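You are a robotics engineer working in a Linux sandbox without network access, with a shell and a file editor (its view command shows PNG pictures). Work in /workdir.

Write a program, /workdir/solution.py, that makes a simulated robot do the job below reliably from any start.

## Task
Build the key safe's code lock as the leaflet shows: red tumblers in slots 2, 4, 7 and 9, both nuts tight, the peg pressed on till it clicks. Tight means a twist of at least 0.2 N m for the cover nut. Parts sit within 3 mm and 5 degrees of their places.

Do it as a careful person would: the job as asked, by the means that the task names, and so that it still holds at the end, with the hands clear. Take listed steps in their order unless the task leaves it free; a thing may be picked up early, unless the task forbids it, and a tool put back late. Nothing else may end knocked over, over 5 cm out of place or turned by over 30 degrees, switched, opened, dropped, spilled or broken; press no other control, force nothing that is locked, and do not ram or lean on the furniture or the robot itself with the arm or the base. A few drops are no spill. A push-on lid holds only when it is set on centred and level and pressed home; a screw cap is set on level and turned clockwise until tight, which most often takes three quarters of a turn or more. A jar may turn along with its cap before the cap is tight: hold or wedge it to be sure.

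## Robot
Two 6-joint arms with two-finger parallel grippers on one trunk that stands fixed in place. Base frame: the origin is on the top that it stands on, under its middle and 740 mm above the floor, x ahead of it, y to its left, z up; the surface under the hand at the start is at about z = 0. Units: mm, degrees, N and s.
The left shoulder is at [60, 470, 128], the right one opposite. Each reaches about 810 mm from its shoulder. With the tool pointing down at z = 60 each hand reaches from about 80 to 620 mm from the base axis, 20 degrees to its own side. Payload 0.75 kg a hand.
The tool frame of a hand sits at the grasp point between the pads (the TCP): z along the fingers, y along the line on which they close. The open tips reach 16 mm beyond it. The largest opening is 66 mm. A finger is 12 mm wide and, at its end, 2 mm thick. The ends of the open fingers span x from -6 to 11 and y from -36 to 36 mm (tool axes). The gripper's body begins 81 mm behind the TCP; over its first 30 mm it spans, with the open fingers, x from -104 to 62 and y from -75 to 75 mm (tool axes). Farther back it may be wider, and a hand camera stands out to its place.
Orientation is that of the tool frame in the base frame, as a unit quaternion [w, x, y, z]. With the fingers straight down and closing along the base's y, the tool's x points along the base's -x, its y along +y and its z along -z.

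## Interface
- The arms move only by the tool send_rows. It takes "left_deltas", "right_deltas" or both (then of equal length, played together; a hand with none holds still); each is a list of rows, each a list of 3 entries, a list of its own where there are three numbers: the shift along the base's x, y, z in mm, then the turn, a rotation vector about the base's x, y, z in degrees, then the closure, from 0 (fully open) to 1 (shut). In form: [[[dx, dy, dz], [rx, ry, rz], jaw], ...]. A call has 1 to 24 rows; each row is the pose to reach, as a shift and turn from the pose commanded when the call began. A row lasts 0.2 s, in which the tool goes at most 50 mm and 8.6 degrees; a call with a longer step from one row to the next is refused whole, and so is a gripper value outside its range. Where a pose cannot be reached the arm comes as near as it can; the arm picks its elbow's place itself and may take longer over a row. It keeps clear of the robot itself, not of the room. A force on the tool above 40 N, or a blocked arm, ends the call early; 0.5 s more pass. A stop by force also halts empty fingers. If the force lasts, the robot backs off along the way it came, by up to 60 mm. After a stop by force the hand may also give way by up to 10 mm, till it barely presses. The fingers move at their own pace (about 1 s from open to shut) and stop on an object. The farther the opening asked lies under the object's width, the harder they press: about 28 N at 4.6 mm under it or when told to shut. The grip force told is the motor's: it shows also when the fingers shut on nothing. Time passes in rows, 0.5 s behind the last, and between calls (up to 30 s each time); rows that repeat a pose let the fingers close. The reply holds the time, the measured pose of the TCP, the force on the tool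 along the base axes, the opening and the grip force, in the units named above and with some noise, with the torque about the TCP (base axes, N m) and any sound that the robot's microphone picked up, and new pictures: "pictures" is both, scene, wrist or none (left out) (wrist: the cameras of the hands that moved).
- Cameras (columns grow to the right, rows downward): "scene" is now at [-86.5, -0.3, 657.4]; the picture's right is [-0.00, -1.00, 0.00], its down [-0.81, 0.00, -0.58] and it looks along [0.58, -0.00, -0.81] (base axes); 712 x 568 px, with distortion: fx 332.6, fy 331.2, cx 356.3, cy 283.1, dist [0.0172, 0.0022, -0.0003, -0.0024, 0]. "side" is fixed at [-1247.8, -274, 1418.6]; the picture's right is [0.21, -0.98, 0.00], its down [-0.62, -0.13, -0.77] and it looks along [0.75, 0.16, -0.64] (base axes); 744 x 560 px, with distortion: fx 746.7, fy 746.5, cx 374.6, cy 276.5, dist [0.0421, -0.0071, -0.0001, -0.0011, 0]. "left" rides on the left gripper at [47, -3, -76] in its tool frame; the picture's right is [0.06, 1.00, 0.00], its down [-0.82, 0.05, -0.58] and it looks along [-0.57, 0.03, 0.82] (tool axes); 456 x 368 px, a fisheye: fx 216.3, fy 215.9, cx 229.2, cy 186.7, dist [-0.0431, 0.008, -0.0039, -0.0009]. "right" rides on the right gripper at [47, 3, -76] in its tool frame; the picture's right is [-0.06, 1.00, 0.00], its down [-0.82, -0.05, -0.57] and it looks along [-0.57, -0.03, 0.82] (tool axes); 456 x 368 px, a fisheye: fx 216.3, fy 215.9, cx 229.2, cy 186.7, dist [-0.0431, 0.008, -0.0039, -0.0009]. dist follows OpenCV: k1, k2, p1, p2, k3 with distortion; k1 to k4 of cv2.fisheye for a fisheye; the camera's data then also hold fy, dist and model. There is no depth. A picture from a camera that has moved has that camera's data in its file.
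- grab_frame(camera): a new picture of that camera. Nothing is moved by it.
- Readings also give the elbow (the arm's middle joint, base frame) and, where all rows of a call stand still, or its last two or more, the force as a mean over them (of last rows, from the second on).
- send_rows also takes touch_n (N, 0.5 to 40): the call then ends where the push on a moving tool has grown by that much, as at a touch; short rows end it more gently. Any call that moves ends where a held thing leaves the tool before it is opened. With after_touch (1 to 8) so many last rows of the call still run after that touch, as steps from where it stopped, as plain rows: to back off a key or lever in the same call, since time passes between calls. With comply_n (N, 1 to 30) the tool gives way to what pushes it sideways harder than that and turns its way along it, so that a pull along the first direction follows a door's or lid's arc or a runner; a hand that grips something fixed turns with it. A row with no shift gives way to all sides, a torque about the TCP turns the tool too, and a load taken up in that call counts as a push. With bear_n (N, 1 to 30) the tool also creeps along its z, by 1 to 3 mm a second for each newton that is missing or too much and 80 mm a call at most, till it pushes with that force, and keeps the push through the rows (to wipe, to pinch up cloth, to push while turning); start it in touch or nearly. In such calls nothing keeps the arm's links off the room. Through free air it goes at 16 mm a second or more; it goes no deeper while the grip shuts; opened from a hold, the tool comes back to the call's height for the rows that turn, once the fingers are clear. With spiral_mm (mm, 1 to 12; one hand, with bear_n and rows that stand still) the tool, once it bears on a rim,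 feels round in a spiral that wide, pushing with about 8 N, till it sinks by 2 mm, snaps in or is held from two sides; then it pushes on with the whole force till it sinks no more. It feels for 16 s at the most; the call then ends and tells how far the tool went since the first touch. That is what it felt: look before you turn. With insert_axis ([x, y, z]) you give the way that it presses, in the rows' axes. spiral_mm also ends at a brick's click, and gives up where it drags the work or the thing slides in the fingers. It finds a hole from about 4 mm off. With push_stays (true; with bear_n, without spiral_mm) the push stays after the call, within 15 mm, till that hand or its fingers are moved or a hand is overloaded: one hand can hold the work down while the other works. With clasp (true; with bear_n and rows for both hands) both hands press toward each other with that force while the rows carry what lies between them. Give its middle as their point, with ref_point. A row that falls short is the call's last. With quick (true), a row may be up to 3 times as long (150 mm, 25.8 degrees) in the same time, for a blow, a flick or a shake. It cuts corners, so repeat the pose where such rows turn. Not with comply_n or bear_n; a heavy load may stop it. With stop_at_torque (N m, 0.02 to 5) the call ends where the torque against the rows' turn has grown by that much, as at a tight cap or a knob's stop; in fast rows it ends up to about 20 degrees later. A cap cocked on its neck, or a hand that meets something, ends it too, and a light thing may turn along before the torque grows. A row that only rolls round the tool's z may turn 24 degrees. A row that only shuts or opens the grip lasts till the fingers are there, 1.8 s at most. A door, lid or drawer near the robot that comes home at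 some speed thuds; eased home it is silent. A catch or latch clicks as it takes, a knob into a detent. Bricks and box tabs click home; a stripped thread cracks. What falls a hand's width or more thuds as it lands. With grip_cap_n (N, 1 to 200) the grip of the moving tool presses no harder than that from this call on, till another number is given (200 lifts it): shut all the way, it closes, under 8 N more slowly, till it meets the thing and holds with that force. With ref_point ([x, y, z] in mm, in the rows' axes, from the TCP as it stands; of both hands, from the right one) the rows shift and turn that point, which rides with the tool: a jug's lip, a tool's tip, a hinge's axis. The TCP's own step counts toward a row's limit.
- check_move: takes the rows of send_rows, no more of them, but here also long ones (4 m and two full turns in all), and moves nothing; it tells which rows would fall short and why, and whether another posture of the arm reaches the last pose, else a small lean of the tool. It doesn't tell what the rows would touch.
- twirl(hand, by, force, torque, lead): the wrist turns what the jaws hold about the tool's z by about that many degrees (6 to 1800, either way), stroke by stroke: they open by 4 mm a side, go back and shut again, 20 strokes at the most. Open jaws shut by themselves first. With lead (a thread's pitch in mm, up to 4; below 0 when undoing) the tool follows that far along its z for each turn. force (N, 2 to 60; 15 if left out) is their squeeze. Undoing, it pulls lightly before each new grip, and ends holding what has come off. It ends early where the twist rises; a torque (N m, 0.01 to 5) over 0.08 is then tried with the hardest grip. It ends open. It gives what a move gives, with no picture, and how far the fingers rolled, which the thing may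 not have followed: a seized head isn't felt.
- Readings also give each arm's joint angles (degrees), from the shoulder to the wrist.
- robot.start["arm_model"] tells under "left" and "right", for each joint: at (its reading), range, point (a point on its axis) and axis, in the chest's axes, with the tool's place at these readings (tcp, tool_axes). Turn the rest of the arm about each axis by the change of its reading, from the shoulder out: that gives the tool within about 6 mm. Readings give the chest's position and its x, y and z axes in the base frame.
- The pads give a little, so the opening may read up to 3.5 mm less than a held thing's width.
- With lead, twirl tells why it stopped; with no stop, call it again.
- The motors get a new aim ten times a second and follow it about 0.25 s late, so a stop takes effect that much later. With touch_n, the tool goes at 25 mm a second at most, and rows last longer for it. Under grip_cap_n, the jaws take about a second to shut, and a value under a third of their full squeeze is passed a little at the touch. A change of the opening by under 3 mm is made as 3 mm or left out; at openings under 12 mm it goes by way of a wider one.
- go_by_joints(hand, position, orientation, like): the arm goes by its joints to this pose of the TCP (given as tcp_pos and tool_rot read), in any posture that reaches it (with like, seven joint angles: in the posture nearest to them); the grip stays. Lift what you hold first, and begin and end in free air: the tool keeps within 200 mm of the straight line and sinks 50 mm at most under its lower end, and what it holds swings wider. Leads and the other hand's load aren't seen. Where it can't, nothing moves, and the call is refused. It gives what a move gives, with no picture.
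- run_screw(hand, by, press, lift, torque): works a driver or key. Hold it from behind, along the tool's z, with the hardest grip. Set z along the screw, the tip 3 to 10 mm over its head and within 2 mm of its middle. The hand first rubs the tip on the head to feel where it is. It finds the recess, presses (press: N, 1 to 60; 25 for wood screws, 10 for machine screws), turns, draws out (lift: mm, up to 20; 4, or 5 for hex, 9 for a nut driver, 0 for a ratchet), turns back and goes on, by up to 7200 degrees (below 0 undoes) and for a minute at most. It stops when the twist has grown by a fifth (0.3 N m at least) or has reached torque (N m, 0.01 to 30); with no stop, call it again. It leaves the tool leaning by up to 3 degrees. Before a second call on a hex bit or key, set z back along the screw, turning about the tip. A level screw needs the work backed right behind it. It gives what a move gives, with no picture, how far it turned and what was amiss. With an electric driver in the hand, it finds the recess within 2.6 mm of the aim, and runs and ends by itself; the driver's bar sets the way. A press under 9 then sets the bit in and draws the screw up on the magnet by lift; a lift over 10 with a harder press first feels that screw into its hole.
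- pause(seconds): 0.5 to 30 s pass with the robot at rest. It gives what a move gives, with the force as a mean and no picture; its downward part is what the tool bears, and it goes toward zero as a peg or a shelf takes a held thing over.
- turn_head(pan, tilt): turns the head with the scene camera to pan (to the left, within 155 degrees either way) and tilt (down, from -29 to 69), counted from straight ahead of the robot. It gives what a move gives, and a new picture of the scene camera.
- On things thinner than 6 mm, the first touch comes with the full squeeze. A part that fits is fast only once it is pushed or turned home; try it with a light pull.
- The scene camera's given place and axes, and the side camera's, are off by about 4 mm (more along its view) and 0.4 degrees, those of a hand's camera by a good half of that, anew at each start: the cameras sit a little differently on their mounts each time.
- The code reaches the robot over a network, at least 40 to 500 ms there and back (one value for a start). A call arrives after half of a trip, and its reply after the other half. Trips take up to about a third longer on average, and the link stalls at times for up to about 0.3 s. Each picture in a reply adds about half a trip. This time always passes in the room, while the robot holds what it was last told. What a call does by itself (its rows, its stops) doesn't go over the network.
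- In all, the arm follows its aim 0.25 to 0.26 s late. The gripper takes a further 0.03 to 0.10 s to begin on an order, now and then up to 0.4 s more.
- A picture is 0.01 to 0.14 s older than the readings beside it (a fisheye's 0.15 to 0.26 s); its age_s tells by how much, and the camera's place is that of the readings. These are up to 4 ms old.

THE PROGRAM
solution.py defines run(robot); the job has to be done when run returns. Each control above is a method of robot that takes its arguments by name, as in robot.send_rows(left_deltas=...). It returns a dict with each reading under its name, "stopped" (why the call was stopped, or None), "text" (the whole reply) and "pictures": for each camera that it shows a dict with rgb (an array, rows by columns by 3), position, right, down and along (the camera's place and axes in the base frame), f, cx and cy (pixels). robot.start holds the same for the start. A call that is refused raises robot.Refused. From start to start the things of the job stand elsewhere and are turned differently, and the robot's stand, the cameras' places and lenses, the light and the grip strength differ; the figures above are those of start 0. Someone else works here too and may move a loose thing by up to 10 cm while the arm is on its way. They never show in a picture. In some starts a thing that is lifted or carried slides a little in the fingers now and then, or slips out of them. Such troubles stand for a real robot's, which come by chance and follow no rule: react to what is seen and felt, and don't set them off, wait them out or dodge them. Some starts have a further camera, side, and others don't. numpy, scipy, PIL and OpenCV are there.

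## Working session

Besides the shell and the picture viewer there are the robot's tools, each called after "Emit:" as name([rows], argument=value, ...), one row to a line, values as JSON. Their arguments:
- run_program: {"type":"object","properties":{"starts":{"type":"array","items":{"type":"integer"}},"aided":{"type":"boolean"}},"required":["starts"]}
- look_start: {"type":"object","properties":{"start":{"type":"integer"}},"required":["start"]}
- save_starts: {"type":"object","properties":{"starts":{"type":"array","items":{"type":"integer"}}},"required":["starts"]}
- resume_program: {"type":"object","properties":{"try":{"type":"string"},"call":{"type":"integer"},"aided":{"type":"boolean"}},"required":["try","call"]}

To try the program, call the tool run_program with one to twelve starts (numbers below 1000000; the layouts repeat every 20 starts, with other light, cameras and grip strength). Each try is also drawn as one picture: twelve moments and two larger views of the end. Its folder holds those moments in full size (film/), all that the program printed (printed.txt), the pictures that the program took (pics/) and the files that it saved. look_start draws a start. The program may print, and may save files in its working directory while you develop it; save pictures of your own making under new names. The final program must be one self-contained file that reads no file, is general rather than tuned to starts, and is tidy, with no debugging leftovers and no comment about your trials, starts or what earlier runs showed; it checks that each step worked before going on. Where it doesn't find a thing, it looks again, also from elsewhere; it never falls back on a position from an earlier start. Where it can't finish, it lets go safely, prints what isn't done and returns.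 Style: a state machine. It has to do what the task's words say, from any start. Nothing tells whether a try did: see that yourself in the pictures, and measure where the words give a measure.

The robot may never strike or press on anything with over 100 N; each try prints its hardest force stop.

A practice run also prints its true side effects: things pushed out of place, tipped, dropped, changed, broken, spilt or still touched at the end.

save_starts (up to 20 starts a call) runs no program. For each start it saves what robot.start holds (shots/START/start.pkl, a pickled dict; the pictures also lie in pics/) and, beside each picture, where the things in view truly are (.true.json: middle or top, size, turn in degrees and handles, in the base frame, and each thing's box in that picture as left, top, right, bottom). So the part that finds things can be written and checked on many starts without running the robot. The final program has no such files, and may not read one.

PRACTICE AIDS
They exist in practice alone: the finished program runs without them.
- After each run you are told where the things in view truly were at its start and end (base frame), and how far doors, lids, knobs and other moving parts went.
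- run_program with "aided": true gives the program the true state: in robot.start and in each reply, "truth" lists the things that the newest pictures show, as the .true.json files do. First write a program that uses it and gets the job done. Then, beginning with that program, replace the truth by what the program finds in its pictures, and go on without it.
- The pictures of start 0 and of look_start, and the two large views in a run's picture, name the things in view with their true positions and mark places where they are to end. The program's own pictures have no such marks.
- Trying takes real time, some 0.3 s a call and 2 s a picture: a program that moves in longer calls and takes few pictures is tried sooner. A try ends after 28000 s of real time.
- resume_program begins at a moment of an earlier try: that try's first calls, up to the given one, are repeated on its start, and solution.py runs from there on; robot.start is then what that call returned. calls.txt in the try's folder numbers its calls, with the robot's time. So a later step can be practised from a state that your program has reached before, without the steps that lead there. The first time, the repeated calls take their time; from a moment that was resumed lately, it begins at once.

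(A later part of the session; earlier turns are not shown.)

```bash
cd /workdir && cat src/50_arm.py
```

```text
# ---------------------------------------------------------------- the arms

UPPER_ARM, FOREARM, WRIST_TO_TCP = np.array([59.55, 0.0, 300.0]), 300.0, 199.75
JOINT_LIMITS = np.array([[-150, -60, -72, -150, 10, -165], [150, 66, 81, 150, 120, 165]])
STIFFNESS = np.array([0.75, 4.6, 3.96, 0.18, 0.65, 0.18])  # N m per degree
DROOP = np.diag([0, 0.78, 0.62, 0.57, 0.42, 0])  # degrees per unit of gravity load
DROOP[1, 2], DROOP[1, 4], DROOP[2, 4] = 0.77, 0.2, 0.25
FULL_OPENING = 66.0
TIP, PAD = np.array([4.3, 0.0, 16.0]), np.array([3.8, 0.0, 12.5])
DOWN = turn(Y, 180)


def chain(shoulder, q):
    """The frames of upper arm, forearm, wrist and tool in the base frame."""
    q = np.moveaxis(q, -1, 0)
    upper = shift(*shoulder) @ turn(Z, q[0]) @ turn(Y, q[1])
    fore = upper @ shift(*UPPER_ARM) @ turn(Y, q[2])
    wrist = fore @ shift(FOREARM) @ turn(X, q[3]) @ turn(Y, q[4])
    return upper, fore, wrist, wrist @ turn(X, q[5]) @ shift(WRIST_TO_TCP) @ turn(Y, 90)


def inverse_chain(shoulder, tool):
    """The joint angles for tool poses in the base frame; out of reach, the elbow comes out straight."""
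    wrist = tool[..., :3, 3] - WRIST_TO_TCP * tool[..., :3, 2] - shoulder
    out, up, reach, upper = np.hypot(wrist[..., 0], wrist[..., 1]), wrist[..., 2], norm(wrist, axis=-1), norm(UPPER_ARM)
    cosine = (upper ** 2 + reach ** 2 - FOREARM ** 2) / (2 * upper * reach)
    rise = np.arctan2(up, out) + np.arccos(np.clip(cosine, -1, 1))
    waist = np.degrees(np.arctan2(wrist[..., 1], wrist[..., 0]))
    lean = np.degrees(np.arctan2(UPPER_ARM[2], UPPER_ARM[0]) - rise)
    slope = -np.degrees(np.arctan2(up - upper * np.sin(rise), out - upper * np.cos(rise)))
    m = turn(Y, -slope) @ turn(Z, -waist) @ tool @ turn(Y, -90)
    hand = np.degrees([np.arctan2(m[..., 1, 0], -m[..., 2, 0]), np.arccos(m[..., 0, 0].clip(-1, 1)),
                       np.arctan2(m[..., 0, 1], m[..., 0, 2])])
    return np.stack([waist, lean, slope - lean, *hand], -1)


def strain(q):
    """How awkward a posture is: infinite beyond the joints' ranges, high near a straight elbow or wrist."""
    within = ((q > JOINT_LIMITS[0]) & (q < JOINT_LIMITS[1])).all(-1)
    cost = (np.maximum(-45 - q[..., 2], 0) / 20) ** 2 + (np.maximum(35 - q[..., 4], 0) / 20) ** 2
    return np.where(within, cost + (q[..., 3] / 110) ** 2 + (q[..., 5] / 300) ** 2, np.inf)


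def both_fingers(points, opening):
    """Points given on the finger at +y, measured from its pad, for both fingers in the tool frame."""
    points = np.asarray(points) + (0, opening / 2, 0)
    return np.stack([points, points * (1, -1, 1)])


FINGER_EDGES = (((-0.8, 0, 15.2), (-26.4, 7.05, -55), (1, 1, 0), 0.04, 0.6, 24),
                ((9.4, 0.16, 15.2), (20.2, 24.7, -40), (0, -1, 0), 0.06, 0.6, 20),
                ((-0.8, 0, 15.2), (9.4, 0, 15.2), (0, 0, -1), 0.2, 0.8, 8))
FINGER_PIECES = (((-0.6, 0, 16), (9.3, 0, 16), (9.3, 2.4, 16), (21, 24, -40), (21, 5, -40), (-24, 6, -58),
                  (-22, 30, -58)),
                 ((27, 5, -46), (27, 30, -46), (34, 7, -58), (34, 36, -58), (30, 7, -78), (30, 60, -78),
                  (-22, 7, -78), (-22, 60, -78), (-22, 6, -55)))


def find_mount(view, opening):
    """Corrects the camera's pose in the tool frame by the outline of the open fingers."""
    rows = [(np.add(a, t * np.subtract(b, a)), unit(np.subtract(b, a)), inward)
            for a, b, inward, first, last, count in FINGER_EDGES for t in np.linspace(first, last, count)]
    points, tangents, inwards = (both_fingers(column, width).reshape(-1, 3)
                                 for column, width in zip(zip(*rows), (opening, 0, 0)))
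    light = np.sqrt(np.minimum(view.rgb.max(2), 150))
    normals = edge_normals(view, points, tangents, inwards)[1]
    shifts = grid(*[range(-8, 9)] * 3)
    pixels = view.project(points - shifts[:, None])
    contrast = sample(light, pixels - 3 * normals) - 1.5 * sample(light, pixels + 3 * normals)
    x = np.r_[shifts[contrast.mean(1).argmax()], 0, 0, 0]
    for reach in (6, 4, 2, 2):
        pixels, normals, _ = edge_normals(view, points, tangents, inwards, nudge(view.pose, x))
        found, strength = seek_edges(light if reach > 2 else view.rgb.mean(2) / 10, pixels, normals, reach)
        normals *= (strength > 0.25)[:, None]
        x = solve(lambda x: np.sum((view.project(points, nudge(view.pose, x)) - found) * normals, 1),
                  x, np.diag([0.1, 0.1, 0.1, 200, 200, 200]), reach / 4)[0]
    return nudge(view.pose, x)


class Arm:
    """One arm: learns how its true pose differs from its readings, and how its joints trail a command."""

    OFFSET, PLAY, SAG, BASE, TOOL = (slice(i, i + 6) for i in range(0, 30, 6))
    PLAY_SPREAD = np.array([0.05, 0.05, 0.06, 0.1, 0.1, 0.15])
    BOARD_CREEP = np.array([0.05, 0.05, 0, 0, 0, 0.005])

    def __init__(self, robot, side, base):
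        self.robot, self.side, self.base = robot, side, base
        self.sign = 1 if side == "left" else -1
        self.shoulder = np.array([60.0, 470.0 * self.sign, 128.0])
        self.parking = np.array([-8.0 * self.sign, -8, 10, 0, 88, -8 * self.sign])
        self.error = np.zeros(30)
        self.spread = np.diag(np.r_[0.9, 0.7, 0.8, 2.2, 2, 2, self.PLAY_SPREAD, 0, 0.3, 0.4, 0.3, 0.3, 0,
                                    4, 4, 0.5, 0.15, 0.15, 0.4, 0.4, 0.4, 0.4, 0.2, 0.2, 0.2] ** 2)
        self.trail = np.c_[np.zeros(6), [0.24, 0.55, 0.43, 0.06, 0.03, 0.3]]
        self.trail_spread = np.tile(np.diag([0.15, 0.08]) ** 2, (6, 1, 1))
        self.q, self.command, self.jaw, self.clicked = None, None, 0.0, False
        self.read(robot.start)
        view = View(self.picture)
        view.pose = inv(chain(self.shoulder, self.q)[3]) @ view.pose
        self.mount = find_mount(view, self.opening)

    def read(self, reply):
        reading = shift(*reply[self.side + "_tcp_pos"])
        reading[:3, :3] = Rotation.from_quat(np.roll(reply[self.side + "_tool_rot"], -1)).as_matrix()
        q = inverse_chain(self.shoulder, reading)
        if self.q is not None:
            keep = np.ones(30)
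            keep[self.PLAY] = np.exp(-np.abs(q - self.q).mean() / 10 - 0.08)
            self.error *= keep
            self.spread *= np.outer(keep, keep)
            self.spread[self.PLAY, self.PLAY] += np.diag((1 - keep[self.PLAY] ** 2) * self.PLAY_SPREAD ** 2)
        self.q, self.reply, self.opening = q, reply, reply[self.side + "_opening"]
        self.picture = (reply.get("pictures") or {}).get(self.side)
        self.clicked |= bool(re.search("heard:.*(snap|click)", reply.get("text", "")))

    def gravity_load(self, q):
        upper, fore, wrist, tool = chain(self.shoulder, q)
        load = np.zeros(np.shape(q))
        load[..., 1], load[..., 2] = -upper[..., 2, 0], fore[..., 2, 2]
        moment = np.cross(tool[..., :3, 2], [0, 0, -1])
        load[..., 3], load[..., 4] = np.sum(moment * fore[..., :3, 0], -1), np.sum(moment * wrist[..., :3, 1], -1)
        return load

    def deviation(self, q, error):
        """How far the joints truly stand from their readings."""
        return error[self.OFFSET] + error[self.PLAY] + error[self.SAG] * self.gravity_load(q)

    def frames(self, q=None, error=None):
        q, error = self.q if q is None else q, self.error if error is None else error
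        base = nudge(self.base, error[self.BASE])
        *links, tool = (base @ frame for frame in chain(self.shoulder, q + self.deviation(q, error)))
        return *links, tool @ twist(error[self.TOOL])

    def tool(self, q=None, error=None):
        return self.frames(q, error)[3]

    def joints(self, tool):
        """The readings at which the tool truly has these poses."""
        in_base = inv(nudge(self.base, self.error[self.BASE])) @ tool @ inv(twist(self.error[self.TOOL]))
        q = inverse_chain(self.shoulder, in_base)
        return q - self.deviation(q, self.error)

    def look(self, bench):
        """A picture of the hand camera; what it shows of the bench corrects the arm's model."""
        view = View(self.picture or self.robot.grab_frame(camera=self.side)["pictures"][self.side])
        self.picture = None
        for piece in FINGER_PIECES:
            for finger in both_fingers(piece, self.opening):
                between = (finger + finger[:, None]).reshape(-1, 3) / 2
                cv2.fillConvexPoly(view.clear, cv2.convexHull(view.project(between, self.mount).astype(np.int32)), 0)
        view.clear = cv2.erode(view.clear, np.ones((7, 7)), borderValue=0)
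        view.pose = self.tool() @ self.mount
        jacobian = np.array([gap(view.pose, self.tool(error=self.error + step) @ self.mount)
                             for step in np.eye(30) * 0.01]).T * 100
        self.spread[self.BASE, self.BASE] += np.diag(self.BOARD_CREEP ** 2)
        cross = self.spread @ jacobian.T
        covariance = jacobian @ cross
        information = bench.register(view, covariance, lost=np.trace(covariance[3:, 3:]) > 2)
        if information is not None:
            for _ in range(2):
                self.error += cross @ np.linalg.solve(covariance, gap(self.tool() @ self.mount, view.pose))
            self.spread -= cross @ np.linalg.solve(np.eye(6) + information @ covariance, information) @ cross.T
            self.spread = (self.spread + self.spread.T) / 2
        return add_cues(view)

    def lead(self, q, heading):
        """The command that brings the joints to q against gravity and friction."""
        return q - self.gravity_load(q) @ DROOP.T + self.trail[:, 0] + heading * self.trail[:, 1]

    def learn_trail(self, heading, travel):
        miss = self.command - self.lead(self.q, heading)
        for j in range(6):
            self.trail_spread[j, 0, 0] += 5e-5 + 2e-4 * travel[:3].mean()
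            if abs(heading[j]) > 0.9 and travel[j] > 0.4:
                row = np.array([1, heading[j]])
                cross = self.trail_spread[j] @ row
                gain = cross / (row @ cross + 0.2 ** 2)
                self.trail[j] += gain * miss[j].clip(-0.6, 0.6)
                self.trail_spread[j] -= np.outer(gain, cross)

    def take_command(self):
        """Commands the present pose outright, so that rows can count from a pose that is known."""
        command = self.lead(self.q, 0)
        pose = chain(self.shoulder, command)[3]
        self.read(self.robot.go_by_joints(
            hand=self.side, position=pose[:3, 3].tolist(), like=list(self.reply[self.side + "_joint angles"]),
            orientation=np.roll(Rotation.from_matrix(pose[:3, :3]).as_quat(), 1).tolist()))
        self.command = self.q if self.reply["stopped"] else command

    def send(self, steps, picture=False, **options):
        """Sends rows. Tells whether they ran to their end; only a stop at a torque is no setback."""
        rows = [[step[:3].tolist(), step[3:].tolist(), self.jaw] for step in steps]
        if picture:
            options["pictures"] = "wrist"
        command, self.command = self.command, None
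        self.read(self.robot.send_rows(**{self.side + "_deltas": rows}, **options))
        stopped = self.reply["stopped"]
        if not stopped and "out of reach" not in self.reply["text"]:
            self.command = command
        if stopped and "torque" not in stopped:
            raise Setback(stopped)
        return not stopped

    def rows_for(self, start, end):
        """How many rows the even way between two sets of joint angles takes."""
        poses = chain(self.shoulder, np.linspace(start, end, 13))[3]
        turned = Rotation.from_matrix((inv(poses[:-1]) @ poses[1:])[:, :3, :3]).magnitude()
        return 12 * max(norm(np.diff(poses[:, :3, 3], axis=0), axis=1).max() / 46, np.degrees(turned.max()) / 8)

    def play(self, commands, picture=False, **options):
        if self.command is None:
            self.take_command()
        poses = [chain(self.shoulder, self.command)[3]]
        for start, end in zip([self.command, *commands], commands):
            poses.extend(chain(self.shoulder, np.linspace(start, end, int(self.rows_for(start, end)) + 2)[1:])[3])
        poses += [poses[-1]] * picture
        self.command = commands[-1]
        for first in range(0, len(poses) - 1, 24):
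            steps = [gap(poses[first], pose) for pose in poses[first + 1:first + 25]]
            self.send(steps, picture and first + 25 >= len(poses), **options)

    def drive(self, path, picture=False):
        """Goes through joint targets, one to a row where they lie close. Gives the joints' last headings."""
        path = np.atleast_2d(path)
        heading = np.tanh(np.diff(np.vstack([self.q, path]), axis=0) / 0.04)
        self.play(self.lead(path, heading), picture)
        return heading[-1]

    def move(self, path, picture=False):
        """Drives through free air and eases into the goal."""
        path, before = np.vstack([self.q, path]), self.q
        rows = self.rows_for(*path[-2:])
        easing = [path[-1] + (path[-2] - path[-1]) * left / rows for left in (0.5, 0.1) if rows > 2.5 * left]
        heading = self.drive([*path[1:-1], *easing, path[-1]], picture)
        if self.command is not None:
            self.learn_trail(heading, np.abs(self.q - before))

    def line(self, goal, step=12.0):
        """Joint targets along the straight line to a tool pose."""
        start = self.tool()
        way = gap(start, goal)
        count = int(max(norm(way[:3]) / step, norm(way[3:]) / 6)) + 1
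        path = self.joints(np.array([nudge(start, way * (i + 1) / count) for i in range(count)]))
        return np.unwrap(np.vstack([self.q, path]), period=360, axis=0)[1:].clip(*JOINT_LIMITS * 1.04)

    def push(self, newtons, picture=False):
        """Presses down on what the tool touches."""
        lever = (self.tool(self.q + np.eye(6) * 0.01)[:, 2, 3] - self.tool()[2, 3]) / np.radians(0.01) / 1000
        deflection = -newtons * lever / STIFFNESS
        self.play([self.lead(self.q, np.tanh(deflection / 0.2)) + deflection], picture)

    def roll(self, angle, pace=22.0, **options):
        """Turns the last joint alone to that angle. Tells whether it got there."""
        if self.command is None:
            self.take_command()
        way = angle - self.command[5]
        axis = np.r_[0, 0, 0, chain(self.shoulder, self.command)[3][:3, 2]]
        self.command = np.r_[self.command[:5], angle]
        calls = int(abs(way) / pace / 23) + 1
        steps = np.linspace(0, way / calls, int(abs(way) / calls / pace) + 2)[1:, None] * axis
        return all(self.send(steps, **options) for _ in range(calls))

    def twisting(self):
        """The torque with which the upright hand turns clockwise, its own friction included."""
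        first = self.reply[self.side + "_moment"][2]
        self.read(self.robot.pause(seconds=0.5))
        return (first + self.reply[self.side + "_moment"][2]) / 2

    def set_opening(self, opening):
        """The opening for the rows to come."""
        self.jaw = float(np.clip(1 - opening / FULL_OPENING, 0, 1))

    def grip(self, opening, picture=False):
        self.set_opening(opening)
        self.send(np.zeros((1 + picture, 6)), picture)
```

```bash
cd /workdir && cat src/60_plan.py
```

```text
# ---------------------------------------------------------------- room to move

FINGER_BALLS = np.array([(x, y, 16 - depth, 0) for depth in (0, 3, 7, 12, 18, 25, 33, 42, 52)
                         for x in np.linspace(-0.8 - 0.37 * depth, 9.4 + 0.21 * depth, 3 + depth // 18)
                         for y in (0.06 * depth, 2.5 + 0.44 * depth)]
                        + [(x, y, z, 16) for x in (-9, 18) for y, z in ((20, -55), (20, -72), (45, -80))])
HAND_BALLS = np.vstack([grid((-9, 19), np.linspace(-60, 60, 6), [-97], [20]), grid((-45, -80), [0], [-105], [30]),
                        grid([0], [0], (-135, -170, -200), [40]), (48, 0, -84, 22)])
FOREARM_BALLS = grid(np.linspace(0, 300, 7), [0], [0], [34])
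SHOULDER_BALL = np.array([[0, 0, 300, 27.0]])
LEAFLET_FOOT, LEAFLET_LEAN = 228.0, 28.0
LOOSE_LAYER = block((0, 0), 2000, 2000, 45, -200)


def furniture(base, leaflet_foot=LEAFLET_FOOT):
    """The leaflet behind the board, and the robot's mast, its shoulders and the walls beside them."""
    leaflet = Box(shift(leaflet_foot) @ turn(Y, LEAFLET_LEAN) @ shift(80, 0, 170), np.array([80, 345, 170]))
    fixed = [block((0, 0), 50, 50, 30), block((0, 0), 26, 26, 700)]
    for side in (1, -1):
        fixed += [block((60, 470 * side), 95, 95, 25), block((60, 470 * side), 62, 62, 190),
                  block((0, 785 * side), 2000, 200, 2000)]
    return [leaflet, *moved(base, fixed)]


def clearances(arm, q, opening, boxes, load=None):
    """For each posture, how near the arm and the points of its load come to each box."""
    upper, fore, _, tool = arm.frames(np.atleast_2d(q))
    fingers = [np.c_[finger, FINGER_BALLS[:, 3]] for finger in both_fingers(FINGER_BALLS[:, :3], opening)]
    hand = np.vstack([*fingers, HAND_BALLS] + ([] if load is None else [np.c_[load, np.zeros(len(load))]]))
    links = ((tool, hand), (fore, FOREARM_BALLS), (upper, SHOULDER_BALL))
    centres = np.concatenate([carry(frame, balls[:, :3]) for frame, balls in links], 1)
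    radii = np.concatenate([balls[:, 3] for _, balls in links])
    low = centres[..., 2].min(0) - radii < 130
    result = np.full((len(centres), len(boxes)), 30.0)
    for i, box in enumerate(boxes):
        chosen = low | (box.half[2] > 50)
        if chosen.any():
            away = distances([box], centres[:, chosen].reshape(-1, 3)).reshape(len(centres), -1) - radii[chosen]
            result[:, i] = away.min(1)
    return result


def route(arm, goal, boxes, load=None):
    """Joint targets that lead to the goal and keep clear of the boxes."""
    boxes = boxes + [LOOSE_LAYER]
    opening = max(arm.opening, FULL_OPENING * (1 - arm.jaw))
    wanted = np.minimum(clearances(arm, [arm.q, goal], opening, boxes, load).min(0) - 1.5, 14)

    def raised(q, height):
        return arm.joints(shift(0, 0, height) @ arm.tool(q)).clip(*JOINT_LIMITS)

    def hub(y):
        return np.r_[arm.joints(shift(30, arm.sign * y, 190) @ DOWN)[:5], (arm.q[5] + goal[5]) / 2].clip(*JOINT_LIMITS)

    heights = sorted(itertools.product((0, 40, 90), repeat=2), key=sum)
    ways = [([raised(arm.q, a)] if a else []) + middle + ([raised(goal, b)] if b else []) + [goal]
            for middle in ([], [hub(140)], [hub(280)]) for a, b in heights]
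    spare = []
    for way in ways:
        postures = np.vstack([np.linspace(a, b, int(3 * arm.rows_for(a, b)) + 3) for a, b in zip([arm.q] + way, way)])
        spare.append((clearances(arm, postures, opening, boxes, load) - wanted).min())
        if spare[-1] >= 0:
            return way
    if max(spare) < -8:
        raise Setback("no free way for the arm")
    return ways[np.argmax(spare)]


def best_posture(arm, tools, costs, opening, boxes, margin):
    """The joint angles of the cheapest of these tool poses that is in reach and has room, or None."""
    q = arm.joints(tools)
    costs = costs + strain(q) + np.abs(q - arm.q)[:, 3:].sum(1) / 200
    order = np.argsort(costs)[:np.isfinite(costs).sum()]
    for first in range(0, len(order), 40):
        batch = order[first:first + 40]
        free = clearances(arm, q[batch], opening, boxes).min(1) > margin
        if free.any():
            return q[batch[free.argmax()]]
    return None


def leaning_tools(tilts):
    """Tool turns that point down, or off that by the given angles toward all sides, with any roll."""
    side, tilt, roll = np.array([row for row in grid(range(0, 360, 30), tilts, range(0, 360, 30))
                                 if row[1] or not row[0]]).T
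    return turn(Z, side) @ turn(Y, tilt) @ turn(Z, roll) @ DOWN


def viewpoint(arm, point, distance, boxes, earlier):
    """A posture from which the hand camera sees the point, and from another side than in the earlier views."""
    tools = shift(*point) @ leaning_tools((0, 15, 30, 45)) @ shift(6, 0, -distance)
    eyes = (tools @ arm.mount)[:, :3, 3]
    others = [box for box, away in zip(boxes, distances(boxes, point)[:, 0]) if away > 3]
    costs = (angle_between(eyes - point, [0, 0, 1]) / 15 - 2) ** 2 / 2
    costs += 3 * hidden(eyes, point[None], others, 2)
    for view in earlier:
        costs += (np.maximum(42 - angle_between(eyes - point, view.pose[:3, 3] - point), 0) / 10) ** 2
    return best_posture(arm, tools, costs, FULL_OPENING, boxes, 14)


# ---------------------------------------------------------------- how to take a part and where to put it

PAD_POINTS = grid(np.linspace(-0.5, 9, 5), [0], (9, 11, 13, 15))
BACK_OFF = 32.0
SPOTS = grid((-85, 95, 125, 155), range(-300, 301, 40), [MAT_TOP + 15])


@dataclass(eq=False)
class Transfer:
    """One pick and place. grasp is the tool's pose in the part's frame, goal the part's pose at the end."""
    arm: Arm
    part: Part
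    grasp: np.ndarray
    width: float
    opening: float
    cost: float
    goal: np.ndarray = None
    to_seat: bool = False


def backed_off(tools, distance=BACK_OFF):
    """Tool poses moved up, within the plane of the pads."""
    across = tools[..., :3, 1]
    up = unit((0, 0, 1) - across * across[..., 2:])
    return shift(*np.moveaxis(up * distance, -1, 0)) @ tools


def room_along(arm, tools, opening, boxes):
    """The room at the tool poses and above them. The ground may come nearer than other things."""
    q = arm.joints(np.concatenate([backed_off(tools, height) for height in (0, 14, BACK_OFF)]))
    room = clearances(arm, q, opening, boxes)
    room[:, [box in BOARD_BOXES[:2] for box in boxes]] += 1.5
    return room.min(1).reshape(3, -1).min(0)


def strain_along(arm, tools):
    low, high = arm.joints(tools), arm.joints(backed_off(tools, BACK_OFF + 8))
    return np.where(np.abs(high - low).max(-1) < 45, np.maximum(strain(low), strain(high)), np.inf)


def picks(arm, part, boxes, margin):
    """The ways in which the arm can take the part where it lies."""
    found = []
    for pinch in part.kind.pinches:
        slope = abs((part.pose @ pinch.frame)[2, 1])
        if slope > (0.3 if part.kind.round else 0.72):
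            continue
        x, z, pitch = np.array([(*spot, pitch) for spot in pinch.spots for pitch in range(0, 360, 10)]).T
        on_face = shift(x, 0, z) @ turn(Y, pitch)
        on_face = np.vstack([on_face, on_face @ turn(Z, 180)]) @ shift(*-PAD)
        touching = (np.abs(carry(on_face, PAD_POINTS)[..., ::2]) < pinch.face).all(-1).mean(-1)
        grasps = pinch.frame @ on_face
        tools = part.pose @ grasps
        costs = strain_along(arm, tools) + (tilt_of(tools) / 60) ** 2 + pinch.cost + 5 * slope ** 2
        costs += 4 * (1 - touching) ** 2 + np.tile(np.abs(x) + np.abs(z), 2) / 20
        chosen = np.flatnonzero(np.isfinite(costs) & (tools[:, 2, 2] < -0.45) & (touching > 0.4))
        for slack, extra in ((14, 0), (7, 1)):
            if len(chosen):
                room = room_along(arm, tools[chosen], pinch.width + slack, boxes)
                tight = 0.4 * np.maximum(5 - room, 0) + extra
                found += [Transfer(arm, part, grasps[i], pinch.width, pinch.width + slack, costs[i] + cost)
                          for i, cost in zip(chosen[room > margin], tight[room > margin])]
                chosen = chosen[room < 3]
    return sorted(found, key=lambda pick: pick.cost)


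def complete(options, goals, goal_costs, boxes, tilt_weight):
    """The cheapest of one arm's picks, with the one of the goals that it can be brought to; or None."""
    if not options or not len(goals):
        return None
    grasps = np.array([pick.grasp for pick in options])
    goal_of, pick_of = np.nonzero((goals[:, 2, :3] @ grasps[:, :3, 2].T < -0.3)
                                  & (np.abs(goals[:, 2, :3] @ grasps[:, :3, 1].T) < 0.1))
    tools = goals[goal_of] @ grasps[pick_of]
    costs = np.array([pick.cost for pick in options])[pick_of] + goal_costs[goal_of]
    costs += tilt_weight * (tilt_of(tools) / 45) ** 2 + strain_along(options[0].arm, tools)
    order = np.argsort(costs)[:np.isfinite(costs).sum()]
    misses = np.zeros(len(options))
    for i in order:
        pick = options[pick_of[i]]
        if misses[pick_of[i]] < 6 and misses.sum() < 600:
            if room_along(pick.arm, tools[i][None], pick.width + 8, boxes)[0] > 2.5:
                return replace(pick, goal=goals[goal_of[i]], cost=costs[i])
            misses[pick_of[i]] += 1
    return None


def spots_for(part, rests, boxes):
    """Poses in which the part can be set down on a free piece of the mat, and what each costs."""
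    room = distances([box for box in boxes if box not in BOARD_BOXES[:2]], SPOTS).min(0)
    goals, costs = [], []
    for rest in rests:
        spare = room - norm(carry(rest, part.kind.corners)[:, :2], axis=1).max()
        cost = (np.maximum(45 - spare, 0) / 20) ** 2 + np.abs(np.abs(SPOTS[:, 1]) - 60) / 200
        cost[(spare < 14) | (norm(SPOTS - part.centre, axis=1) < 30)] = np.inf
        turns = [turn(Z, yaw) @ rest @ symmetry for yaw in range(0, 360, 30) for symmetry in part.kind.symmetries]
        turns = np.unique(np.round(turns, 9) + 0.0, axis=0)
        for i in np.argsort(cost)[:min(8, np.isfinite(cost).sum())]:
            goals += list(rested(part.kind, rest, SPOTS[i], MAT_TOP) @ inv(rest) @ turns)
            costs += [cost[i]] * len(turns)
    return np.array(goals), np.array(costs)


def plan_transfer(arms, part, seat, boxes, margin):
    """Takes the part to its seat if that can be done; else to a free spot, as near to upright as can be."""
    options = [picks(arm, part, boxes, margin) for arm in arms]

    def cheapest(goals, costs, tilt_weight):
        plans = [complete(ways, goals, costs, boxes, tilt_weight) for ways in options]
        return min(filter(None, plans), key=lambda plan: plan.cost, default=None)

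    if not any(options):
        return None
    if seat is not None:
        plan = cheapest(seat @ part.kind.symmetries, np.zeros(len(part.kind.symmetries)), 1.5)
        if plan:
            return replace(plan, to_seat=True)
    for rests in part.kind.rests:
        plan = cheapest(*spots_for(part, rests, boxes), 0.7)
        if plan:
            return plan
    return None




def plan_set_down(transfer, boxes):
    """A free spot for the part that is in the fingers: resting on a face if that can be done, else as it hangs."""
    part, transfer = transfer.part, replace(transfer, to_seat=False)
    hanging = shift(*-part.centre) @ part.pose
    for rests in [*part.kind.rests, [hanging]]:
        plan = complete([transfer], *spots_for(part, rests, boxes), boxes, 0.7)
        if plan:
            return plan
    return replace(transfer, goal=rested(part.kind, hanging, SPOTS[distances(boxes[2:], SPOTS).min(0).argmax()], MAT_TOP))
```

```bash
cd /workdir && sed -n 1,270p src/70_job.py
```

```text
# ---------------------------------------------------------------- the job

@dataclass(eq=False)
class Step:
    """One part to build in. seat is where it comes to rest by its weight, in the case's frame.

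    It meets the rim at entry above that, is let go at release, and is then screwed or pressed on by home.
    """
    name: str
    kind: Kind
    seat: np.ndarray
    entry: float = 13.0
    release: float = 3.0
    home: float = 0.0
    part: Part = None
    done: bool = False
    attempts: int = 0


def leaflet_steps():
    digits = sorted(SLOTS, key=lambda digit: digit not in CODE)
    return [Step("slide", SLIDE, shift(*CHANNEL, 36) @ turn(Z, 90)),
            Step("spring", SPRING, shift(*POCKET, 37), release=7),
            *(Step(f"tumbler {digit}", RED if digit in CODE else BLUE, shift(*SLOTS[digit], 38)) for digit in digits),
            Step("cover", COVER, shift(0, 0, 67), 18, 0.5),
            Step("left nut", NUT, shift(*STUDS[0], 70), 8.5, 0, 6),
            Step("right nut", NUT, shift(*STUDS[1], 70), 8.5, 0, 6),
            Step("peg", PEG, shift(0, 0, 88), 5, 0, 2)]


State = Enum("State", "WAKE SURVEY CHOOSE SEARCH INSPECT PLAN PICK SEAT SET_DOWN CHECK SCREW TIGHTEN PRESS "
                      "RECOVER FINISH END")

MAX_ATTEMPTS, MAX_SETBACKS = 25, 80
HEAD_TURNS = ((0, 55), (25, 50), (-25, 50), (0, 35), (0, 68))
SEARCH_POINTS = grid((-150, -20, 110, 210), np.linspace(-390, 390, 7), [15])
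STILL = np.diag([2, 2, 0.4, 0.7, 0.7, 4])
IN_SEAT = np.diag([0.5, 0.5, 3, 1.5, 1.5, 2])
GRIPPED, SLID = np.diag([0.8, 0.3, 0.5, 0.7, 2.5, 1]), np.diag([3, 0.3, 3, 0.7, 15, 1])
NUT_OPENING, STROKE, RUN_DOWN_TORQUE, TIGHT_TORQUE = 36.0, 150.0, 0.1, 0.3
HOLD_FORCE, PRESS_FORCES, PRESS_LIMIT = 15.0, range(6, 35, 3), 35.0


def ways_to_slide(tool, part):
    """Unit nudges of a held part: along the tool's axes, and about them at the pads."""
    axes = tool[:3, :3].T
    swing = np.radians(np.cross(axes, part.centre - carry(tool, PAD)))
    return np.block([[axes, np.zeros((3, 3))], [swing, axes]])


class Job:
    """The state machine. Each state is the method of its name, which returns the next state."""

    def __init__(self, robot):
        self.robot, self.bench, self.steps = robot, Bench(), leaflet_steps()
        self.arms, self.base, self.head = [], None, None
        self.part, self.transfer, self.held, self.held_anchor = None, None, None, None
        self.blanks, self.tried, self.unsearched = [], [], []
        self.leaflet_foot = LEAFLET_FOOT

    def run(self):
        state, setbacks = State.WAKE, 0
        while state is not State.END:
            try:
                state = getattr(self, state.name.lower())()
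            except (Setback, self.robot.Refused) as trouble:
                print(f"{state.name.lower()}: {trouble}")
                setbacks += 1
                state = State.RECOVER if setbacks < MAX_SETBACKS and self.arms else State.FINISH

    @property
    def step(self):
        return next((step for step in self.steps if not step.done), None)

    # ------------------------------------------------------------ moving and looking

    def obstacles(self, *but):
        return self.bench.boxes(*but) + furniture(self.base, self.leaflet_foot)

    def loose_parts(self):
        return [part for part in self.bench.parts if not part.seated]

    def seat_pose(self, height=0.0):
        return shift(0, 0, height) @ self.bench.case @ self.step.seat

    def on_table(self, points):
        """Which places are in front of the leaflet and clear of the robot's mast and shoulders."""
        x, y, _ = carry(inv(self.base), points).T
        return ((points[:, 0] < 240) & (np.abs(points[:, 1]) < 480) & (x > 30)
                & (np.hypot(x, y) > 55) & (np.hypot(x - 60, np.abs(y) - 470) > 115))

    def on_case(self, part):
        return (np.abs(carry(inv(self.bench.case), part.centre)[0, :2]) < CASE_BOXES[0].half[:2]).all()

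    def arms_by_distance(self, point):
        return sorted(self.arms, key=lambda arm: norm(carry(self.base, arm.shoulder) - point))

    def park(self, arm):
        if np.abs(arm.q - arm.parking).max() > 4:
            arm.set_opening(FULL_OPENING)
            arm.move(route(arm, arm.parking, self.obstacles()))

    def travel(self, arm, q):
        """Takes the empty hand to that posture, with the other one out of the way, and looks."""
        self.park(self.arms[arm is self.arms[0]])
        arm.move(route(arm, q, self.obstacles()), picture=True)
        return arm.look(self.bench)

    def retreat(self, arm, picture=False):
        height = max(BACK_OFF, 75 - carry(arm.tool(), TIP)[0, 2])
        arm.move(arm.line(backed_off(arm.tool(), height)), picture)

    def views_of(self, point, distance, earlier=()):
        """Two close views of the point from different sides; none where no hand gets there."""
        for arm, further in itertools.product(self.arms_by_distance(point), (0, 40)):
            views = []
            while len(views) < 2:
                q = viewpoint(arm, point, distance + further, self.obstacles(), [*earlier, *views])
                if q is None:
                    break
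                arm.set_opening(FULL_OPENING)
                views.append(self.travel(arm, q))
            if views:
                return views
        return []

    def missing_kinds(self):
        return [kind for kind in KINDS if any(step.kind is kind and not step.part for step in self.steps)]

    def find_anew(self, views, point, radius):
        """Replaces what is known of the loose parts around the point by what the views show."""
        def within(points):
            shown = np.any([sample(view.clear, view.project(points)) for view in views], 0)
            return shown & (norm((points - point)[:, :2], axis=1) < radius) & self.on_table(points)

        kinds = [kind for kind in self.missing_kinds() if kind is not COVER or self.step.kind is COVER]
        kept = [part for part in self.bench.parts
                if part.seated or part.kind not in kinds or not within(part.centre[None])[0]]
        self.bench.parts = list(kept)
        find_parts(self.bench, views, within, kinds)
        return self.bench.parts[len(kept):]

    # ------------------------------------------------------------ finding the next part

    def wake(self):
        """Finds the board and the hands' true poses."""
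        view = View(self.robot.start["pictures"]["scene"])
        self.base = self.bench.find_base(view)
        for pan, tilt in HEAD_TURNS:
            if self.base is None:
                view = View(self.robot.turn_head(pan=pan, tilt=tilt)["pictures"]["scene"])
                self.base = self.bench.find_base(view)
        if self.base is None:
            print("the work board is not in sight")
            return State.FINISH
        self.head = view.pose
        self.arms = [Arm(self.robot, side, self.base) for side in ("left", "right")]
        for arm in self.arms:
            arm.look(self.bench)
        return State.SURVEY

    def survey(self):
        """With the arms aside, the head camera shows roughly where the loose parts are."""
        if not self.step:
            return State.FINISH
        for arm in self.arms:
            self.park(arm)
        view = View(self.robot.grab_frame(camera="scene")["pictures"]["scene"])
        view.pose = self.head
        self.bench.parts = [part for part in self.bench.parts if part.exact]
        find_parts(self.bench, [add_cues(view)], self.on_table, self.missing_kinds())
        kept = []
        for part in sorted(self.bench.parts, key=lambda part: (not part.exact, -part.score)):
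            blank = any(other.kind.colour == part.kind.colour and norm(other.centre - part.centre) < 20
                        for other in self.blanks)
            surplus = part.kind in (SPRING, COVER) and any(other.kind is part.kind for other in kept)
            if part.exact or not (blank or surplus):
                kept.append(part)
        self.bench.parts = kept
        return State.CHOOSE

    def choose(self):
        """Takes up the leaflet's next step. A stray part on the lock case comes first."""
        step = self.step
        step.attempts += 1
        if step.attempts > MAX_ATTEMPTS:
            return State.FINISH
        if step.part:
            return State.CHECK

        def effort(part):
            tries = sum(norm(point - part.centre) < 15 for point in self.tried)
            return (2 * tries + 3 * (part.kind is not step.kind) + (tilt_of(part.pose) > 20) - 20 * self.on_case(part)
                    + norm(part.centre - self.seat_pose()[:3, 3]) / 200)

        candidates = [part for part in self.loose_parts() if part.kind is step.kind or self.on_case(part)
                      or part.kind.colour == step.kind.colour and not part.exact]
        if not candidates:
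            return State.SEARCH
        self.part = min(candidates, key=effort)
        self.tried.append(self.part.centre)
        return State.INSPECT

    def search(self):
        """Goes over the table with the hand cameras, outward from where the last part was seen."""
        last = self.part.centre if self.part else np.zeros(3)
        if not self.unsearched:
            self.blanks, self.unsearched = [], list(SEARCH_POINTS[self.on_table(SEARCH_POINTS)])
        self.unsearched.sort(key=lambda point: -norm(point - last))
        while self.unsearched:
            point = self.unsearched.pop()
            views = self.views_of(point, 110)
            if views and any(part.kind is self.step.kind for part in self.find_anew(views, point, 100)):
                return State.CHOOSE
        self.step.attempts += MAX_ATTEMPTS // 3
        return State.SURVEY

    def inspect(self):
        """Measures the chosen part and its neighbours from close by."""
        rough, earlier = self.part, []
        size = max(rough.kind.half.max(), 25)
        for _ in range(2):
            views = self.views_of(rough.centre, 50 + 0.6 * size, earlier)
            earlier += views
            found = self.find_anew(views, rough.centre, 55 + 0.8 * size) if views else []
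            found = [part for part in found if part.kind.colour == rough.kind.colour]
            self.part = min(found, key=lambda part: norm(part.centre - rough.centre) - 30 * part.score, default=rough)
            if not found or self.part.exact:
                break
        if not (found and self.part.exact and norm(self.part.centre - rough.centre) < 1.5 * size):
            self.blanks.append(rough)
            rough.exact = False
            return State.SURVEY
        return State.PLAN if self.part.kind is self.step.kind or self.on_case(self.part) else State.CHOOSE

    def plan(self):
        """Finds a grasp for the part, or for a neighbour that is in the way."""
        part = self.part
        touch = carry(part.pose, part.kind.corners) @ (1, 0, -np.tan(np.radians(LEAFLET_LEAN)))
        self.leaflet_foot = max(self.leaflet_foot, touch.max())
        neighbours = [other for other in self.loose_parts() if other.exact and 0 < norm(other.centre - part.centre) < 60]
        for margin, other in itertools.product((2.5, 1, -0.5), [part, *neighbours]):
            seat = self.seat_pose(self.step.release) if other.kind is self.step.kind else None
            self.transfer = plan_transfer(self.arms, other, seat, self.obstacles(other), margin)
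            if self.transfer:
                self.part = other
                return State.PICK
        raise Setback(f"no room to take the {part.kind.name}")

    # ------------------------------------------------------------ carrying it

    def follow_part(self, view):
        part = self.part
        pose, score = refine([view], part.kind, part.pose, self.bench.boxes(part), STILL, (7, 4, 2, 2))
        if score < 0.3:
            raise Setback(f"the {part.kind.name} is not where it was")
        if part.kind.round:
            pose = pose @ turn(Z, -untwist(inv(part.pose) @ pose)[5])
        part.pose = pose

    def is_holding(self):
        return -4 < self.transfer.arm.opening - self.transfer.width < 2

    def watch_load(self):
        """Looks at the part in the fingers, where it may have slid or turned."""
        arm, part = self.transfer.arm, self.part
        part.pose = arm.tool() @ self.held
        if not self.is_holding():
```

```bash
cd /workdir && sed -n 270,530p src/70_job.py
```

```text
        if not self.is_holding():
            raise Setback(f"the {part.kind.name} has slipped")
        view, tool, boxes = arm.look(self.bench), arm.tool(), self.bench.boxes(part)
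        part.pose = tool @ self.held
        if part.kind is SPRING:  # too like the steel case to be told from it
            return
        ways = ways_to_slide(tool, part)
        part.pose, score = refine([view], part.kind, tool @ self.held_anchor, boxes, GRIPPED @ ways)
        slid, slid_score = refine([view], part.kind, part.pose, boxes, SLID @ ways, (14, 9, 5, 3, 2, 2))
        if slid_score > max(score + 0.15, 0.5):
            part.pose, self.held_anchor = slid, inv(tool) @ slid
        self.held = inv(tool) @ part.pose

    def bring(self, pose):
        """Carries the part through free air to that pose."""
        arm = self.transfer.arm
        q = arm.joints(pose @ inv(self.held))
        if not np.isfinite(strain(0.97 * q)):
            raise Setback("the place is out of reach")
        arm.move(route(arm, q, self.obstacles(self.part), carry(self.held, self.part.kind.corners)), picture=True)
        self.watch_load()

    def ease(self, pose):
        arm = self.transfer.arm
        arm.move(arm.line(pose @ inv(self.held)), picture=True)
        self.watch_load()

    def lower(self, pose, first, last, firmness):
        """Lowers the part toward the last height above the pose, till it lags by more than firmness.

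        Gives the height that it has come to.
        """
        arm = self.transfer.arm
        for aim in np.arange(first, last - firmness - 3, -3):
            arm.drive(arm.joints(shift(0, 0, aim) @ pose @ inv(self.held)))
            height = (arm.tool() @ self.held)[2, 3] - pose[2, 3]
            if height < last + 1.5 or height > aim + firmness:
                break
        return height

    def let_go(self):
        self.transfer.arm.grip(self.transfer.width + 8)
        self.part.pose, self.held = self.transfer.arm.tool() @ self.held, None
        self.retreat(self.transfer.arm)

    def pick(self):
        """Grips the part, looking at it on the way down, and lifts it."""
        transfer, arm, part = self.transfer, self.transfer.arm, self.part
        part.exact, planned = False, inv(transfer.grasp)
        arm.set_opening(transfer.opening)
        self.follow_part(self.travel(arm, arm.joints(backed_off(part.pose @ transfer.grasp))))
        for attempt in range(4):
            if attempt:
                arm.move(arm.line(backed_off(part.pose @ transfer.grasp, 7)))
            arm.move(arm.line(part.pose @ transfer.grasp, 8), picture=True)
            self.follow_part(arm.look(self.bench))
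            if norm(gap(planned, inv(arm.tool()) @ part.pose)[:3]) < 1.8 + 0.5 * attempt:
                break
        else:
            raise Setback(f"the fingers do not get round the {part.kind.name}")
        arm.grip(0)
        self.held = self.held_anchor = nudge(planned, gap(planned, inv(arm.tool()) @ part.pose) * (1, 0, 1, 0, 1, 0))
        if not self.is_holding():
            self.let_go()
            raise Setback(f"the grip missed the {part.kind.name}")
        arm.move(arm.line(backed_off(arm.tool())), picture=True)
        self.watch_load()
        return State.SEAT if transfer.to_seat else State.SET_DOWN

    def seat(self):
        """Feels the part into its seat with light pecks, round the place where the camera sees the seat."""
        step, arm = self.step, self.transfer.arm
        facing = min(step.kind.symmetries, key=lambda pose: norm(gap(self.seat_pose() @ pose, self.transfer.goal)))
        self.bring(self.seat_pose(step.entry + 22) @ facing)
        self.ease(self.seat_pose(step.entry + 9) @ facing)
        arm.clicked = False
        for peck in range(6 if step.kind is SPRING else 10):
            aim = shift(*carry(turn(Z, 137.5 * peck), [0.5 * np.sqrt(peck), 0, 0])[0]) @ self.seat_pose() @ facing
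            self.ease(shift(0, 0, step.entry + 3.5) @ aim)
            height = self.lower(aim, step.entry - 3, step.entry - 4.5, 4.5 if step.kind in (RED, BLUE) else 2.2)
            if height > step.entry - 2.5:
                continue
            if height > step.release + 1.5:
                self.lower(aim, height - 3.5, step.release, 5)
            self.watch_load()
            miss = gap(self.seat_pose(step.release) @ facing, self.part.pose)
            if norm(miss[:2]) < 2.5 and miss[2] < 3.5 and tilt_of(self.part.pose) < 200 / step.kind.half.max():
                self.let_go()
                step.part = self.part
                return State.CHECK
        self.ease(self.seat_pose(step.entry + 22) @ facing)
        self.bench.doubt_case(0.5)
        raise Setback(f"the {step.name} does not go in")

    def set_down(self):
        """Stands the part on a free piece of the mat, to take it anew."""
        goal = self.transfer.goal
        self.bring(shift(0, 0, 25) @ goal)
        self.ease(shift(0, 0, 5) @ goal)
        self.lower(goal, 1.5, -2, 1.5)
        self.let_go()
        return State.INSPECT

    def check(self):
        """Looks whether the part sits in its seat."""
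        step, part = self.step, self.step.part
        guess = self.seat_pose(part.centre[2] - step.seat[2, 3] if part.seated else 0)
        part.pose, part.seated, part.exact, step.part, self.part = guess, False, False, None, part
        views = self.views_of(part.centre, 55 + 0.6 * part.kind.half.max())
        pose, score = refine(views, part.kind, guess, self.bench.boxes(part), IN_SEAT, (7, 4, 2, 2))
        miss = gap(self.seat_pose(), pose)
        if score < 0.35 or norm(miss[:2]) > 2.5 or not -step.home - 2.5 < miss[2] < 2.5 or tilt_of(pose) > 5:
            print(f"the {step.name} does not sit right")
            return State.INSPECT
        part.pose = self.seat_pose(np.clip(miss[2], -step.home, 0))
        part.seated, part.exact, step.part, self.tried, self.unsearched = True, True, part, [], []
        step.done = not step.home
        return {NUT: State.SCREW, PEG: State.PRESS}.get(step.kind, State.SURVEY)

    # ------------------------------------------------------------ making it fast

    def round_nut(self, arm, roll, height=0.0, offset=0.0):
        """The posture with the upright fingers beside the nut, which lies that far off the wrist's axis."""
        centre = np.r_[self.seat_pose()[:2, 3], self.step.part.centre[2] + height]
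        q = np.r_[arm.joints(shift(*centre) @ DOWN @ shift(0, 0, -PAD[2]))[:5], roll]
        return arm.joints(arm.tool(q) @ shift(-offset))

    def follow_nut(self, view):
        """How far the nut has still to go down."""
        step, nut = self.step, self.step.part
        guess = self.seat_pose(nut.centre[2] - step.seat[2, 3])
        pose, score = refine([view], NUT, guess, self.bench.boxes(nut), np.diag([0.2, 0.2, 2, 1, 1, 1]), (5, 3, 2, 2))
        if score < 0.3:
            raise Setback("the nut is not on its stud")
        sunk = np.clip(step.seat[2, 3] - pose[2, 3], 0, step.home)
        nut.pose = self.seat_pose(-sunk)
        return step.home - sunk

    def grip_nut(self, arm):
        arm.grip(0)
        if not -4 < arm.opening - NUT.pinches[0].width < 2:
            raise Setback("the grip missed the nut")

    def screw(self):
        """Runs the nut down in strokes of the wrist till it bears on the cover."""
        arm = self.arms_by_distance(self.step.part.centre)[0]
        arm.set_opening(NUT_OPENING)
        self.travel(arm, self.round_nut(arm, -STROKE, 25))
        for _ in range(14):
            arm.move(self.round_nut(arm, -STROKE), picture=True)
            left = self.follow_nut(arm.look(self.bench))
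            self.grip_nut(arm)
            arm.push(2)
            free = arm.roll(STROKE, 22 if left > 2 else 8, stop_at_torque=RUN_DOWN_TORQUE)
            arm.grip(NUT_OPENING)
            self.bench.doubt_case(0.1 if free else 1)
            if not free and left < 2:
                self.retreat(arm)
                return State.TIGHTEN
            arm.roll(-STROKE)
        raise Setback("the nut does not run down")

    def touch(self, arm, tools, *but):
        """Brings the shut fingertips down on a point, with the best of these tool poses."""
        arm.set_opening(0)
        above = shift(0, 0, 14) @ tools
        q = best_posture(arm, above, 0, 0, self.obstacles(*but), 5)
        if q is None:
            raise Setback("no room to press")
        tool = shift(0, 0, -14) @ arm.tool(q)
        in_case = inv(self.bench.case) @ tool
        arm.move(route(arm, q, self.obstacles()), picture=True)
        for height in (4, -1.5):
            arm.look(self.bench)
            arm.move(arm.line(shift(0, 0, height) @ self.bench.case @ in_case, 5), picture=height > 0)

    def tighten(self):
        """One hand holds the lock down while the other twists the nut tight."""
        arm, helper = self.arms_by_distance(self.step.part.centre)
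        self.travel(arm, self.round_nut(arm, -60, 25, PAD[0]))
        lean = turn(X, -30 * helper.sign) @ turn(Z, [0, 180, -90 * helper.sign]) @ DOWN @ shift(*-TIP)
        self.touch(helper, self.bench.case @ shift(-32, 62 * helper.sign, COVER_TOP) @ lean)
        helper.push(HOLD_FORCE)
        arm.move(self.round_nut(arm, -40, 0, PAD[0]))
        arm.roll(-35)
        friction = np.mean([arm.twisting(), arm.twisting()])
        self.grip_nut(arm)
        torque = 0
        for angle in range(-31, 50, 4):
            arm.roll(angle)
            torque = max(torque, arm.twisting() - friction)
            if torque > TIGHT_TORQUE:
                break
        arm.grip(NUT_OPENING)
        self.bench.doubt_case(1)
        self.retreat(helper)
        self.park(helper)
        self.retreat(arm)
        if torque < 0.85 * TIGHT_TORQUE:
            raise Setback("the nut is not tight yet")
        self.step.done = True
        return State.SURVEY

    def press(self):
        """Presses the peg home with the shut fingertips, harder and harder till it clicks."""
        step, arm = self.step, self.transfer.arm
        self.park(self.arms[arm is self.arms[0]])
        self.touch(arm, self.seat_pose(PEG.half[2]) @ leaning_tools([0]) @ shift(*-TIP), step.part)
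        for newtons in PRESS_FORCES:
            arm.push(newtons)
            if arm.clicked or norm(arm.reply[arm.side + "_contact_force"]) > PRESS_LIMIT:
                break
        self.retreat(arm)
        if not arm.clicked:
            raise Setback("the peg has not clicked")
        step.done = True
        return State.SURVEY

    # ------------------------------------------------------------ setbacks and the end

    def recover(self):
        """Frees the hands. A part that is still in the fingers is set down on the mat."""
        if self.held is not None:
            arm, part = self.transfer.arm, self.part
            arm.grip(0)
            part.pose = arm.tool() @ self.held
            if arm.opening < 4:
                self.held = None
            else:
                self.retreat(arm)
                self.transfer = plan_set_down(replace(self.transfer, grasp=inv(self.held), width=arm.opening + 1),
                                              self.obstacles(part))
                return State.SET_DOWN
        self.free_hands()
        return State.SURVEY

    def free_hands(self):
        for arm in sorted(self.arms, key=lambda arm: arm.opening):
            if carry(arm.tool(), TIP)[0, 2] < 110:
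                if arm.jaw == 1 and arm.opening > 4:
                    arm.grip(arm.opening + 9)
                self.retreat(arm)
            self.park(arm)

    def finish(self):
        """Takes the hands clear and tells what is not done."""
        try:
            self.free_hands()
        except (Setback, self.robot.Refused) as trouble:
            print(f"the hands are not parked: {trouble}")
        undone = [step.name for step in self.steps if not step.done]
        print("not done: " + ", ".join(undone) if undone else "the lock is built")
        return State.END


def run(robot):
    Job(robot).run()
```

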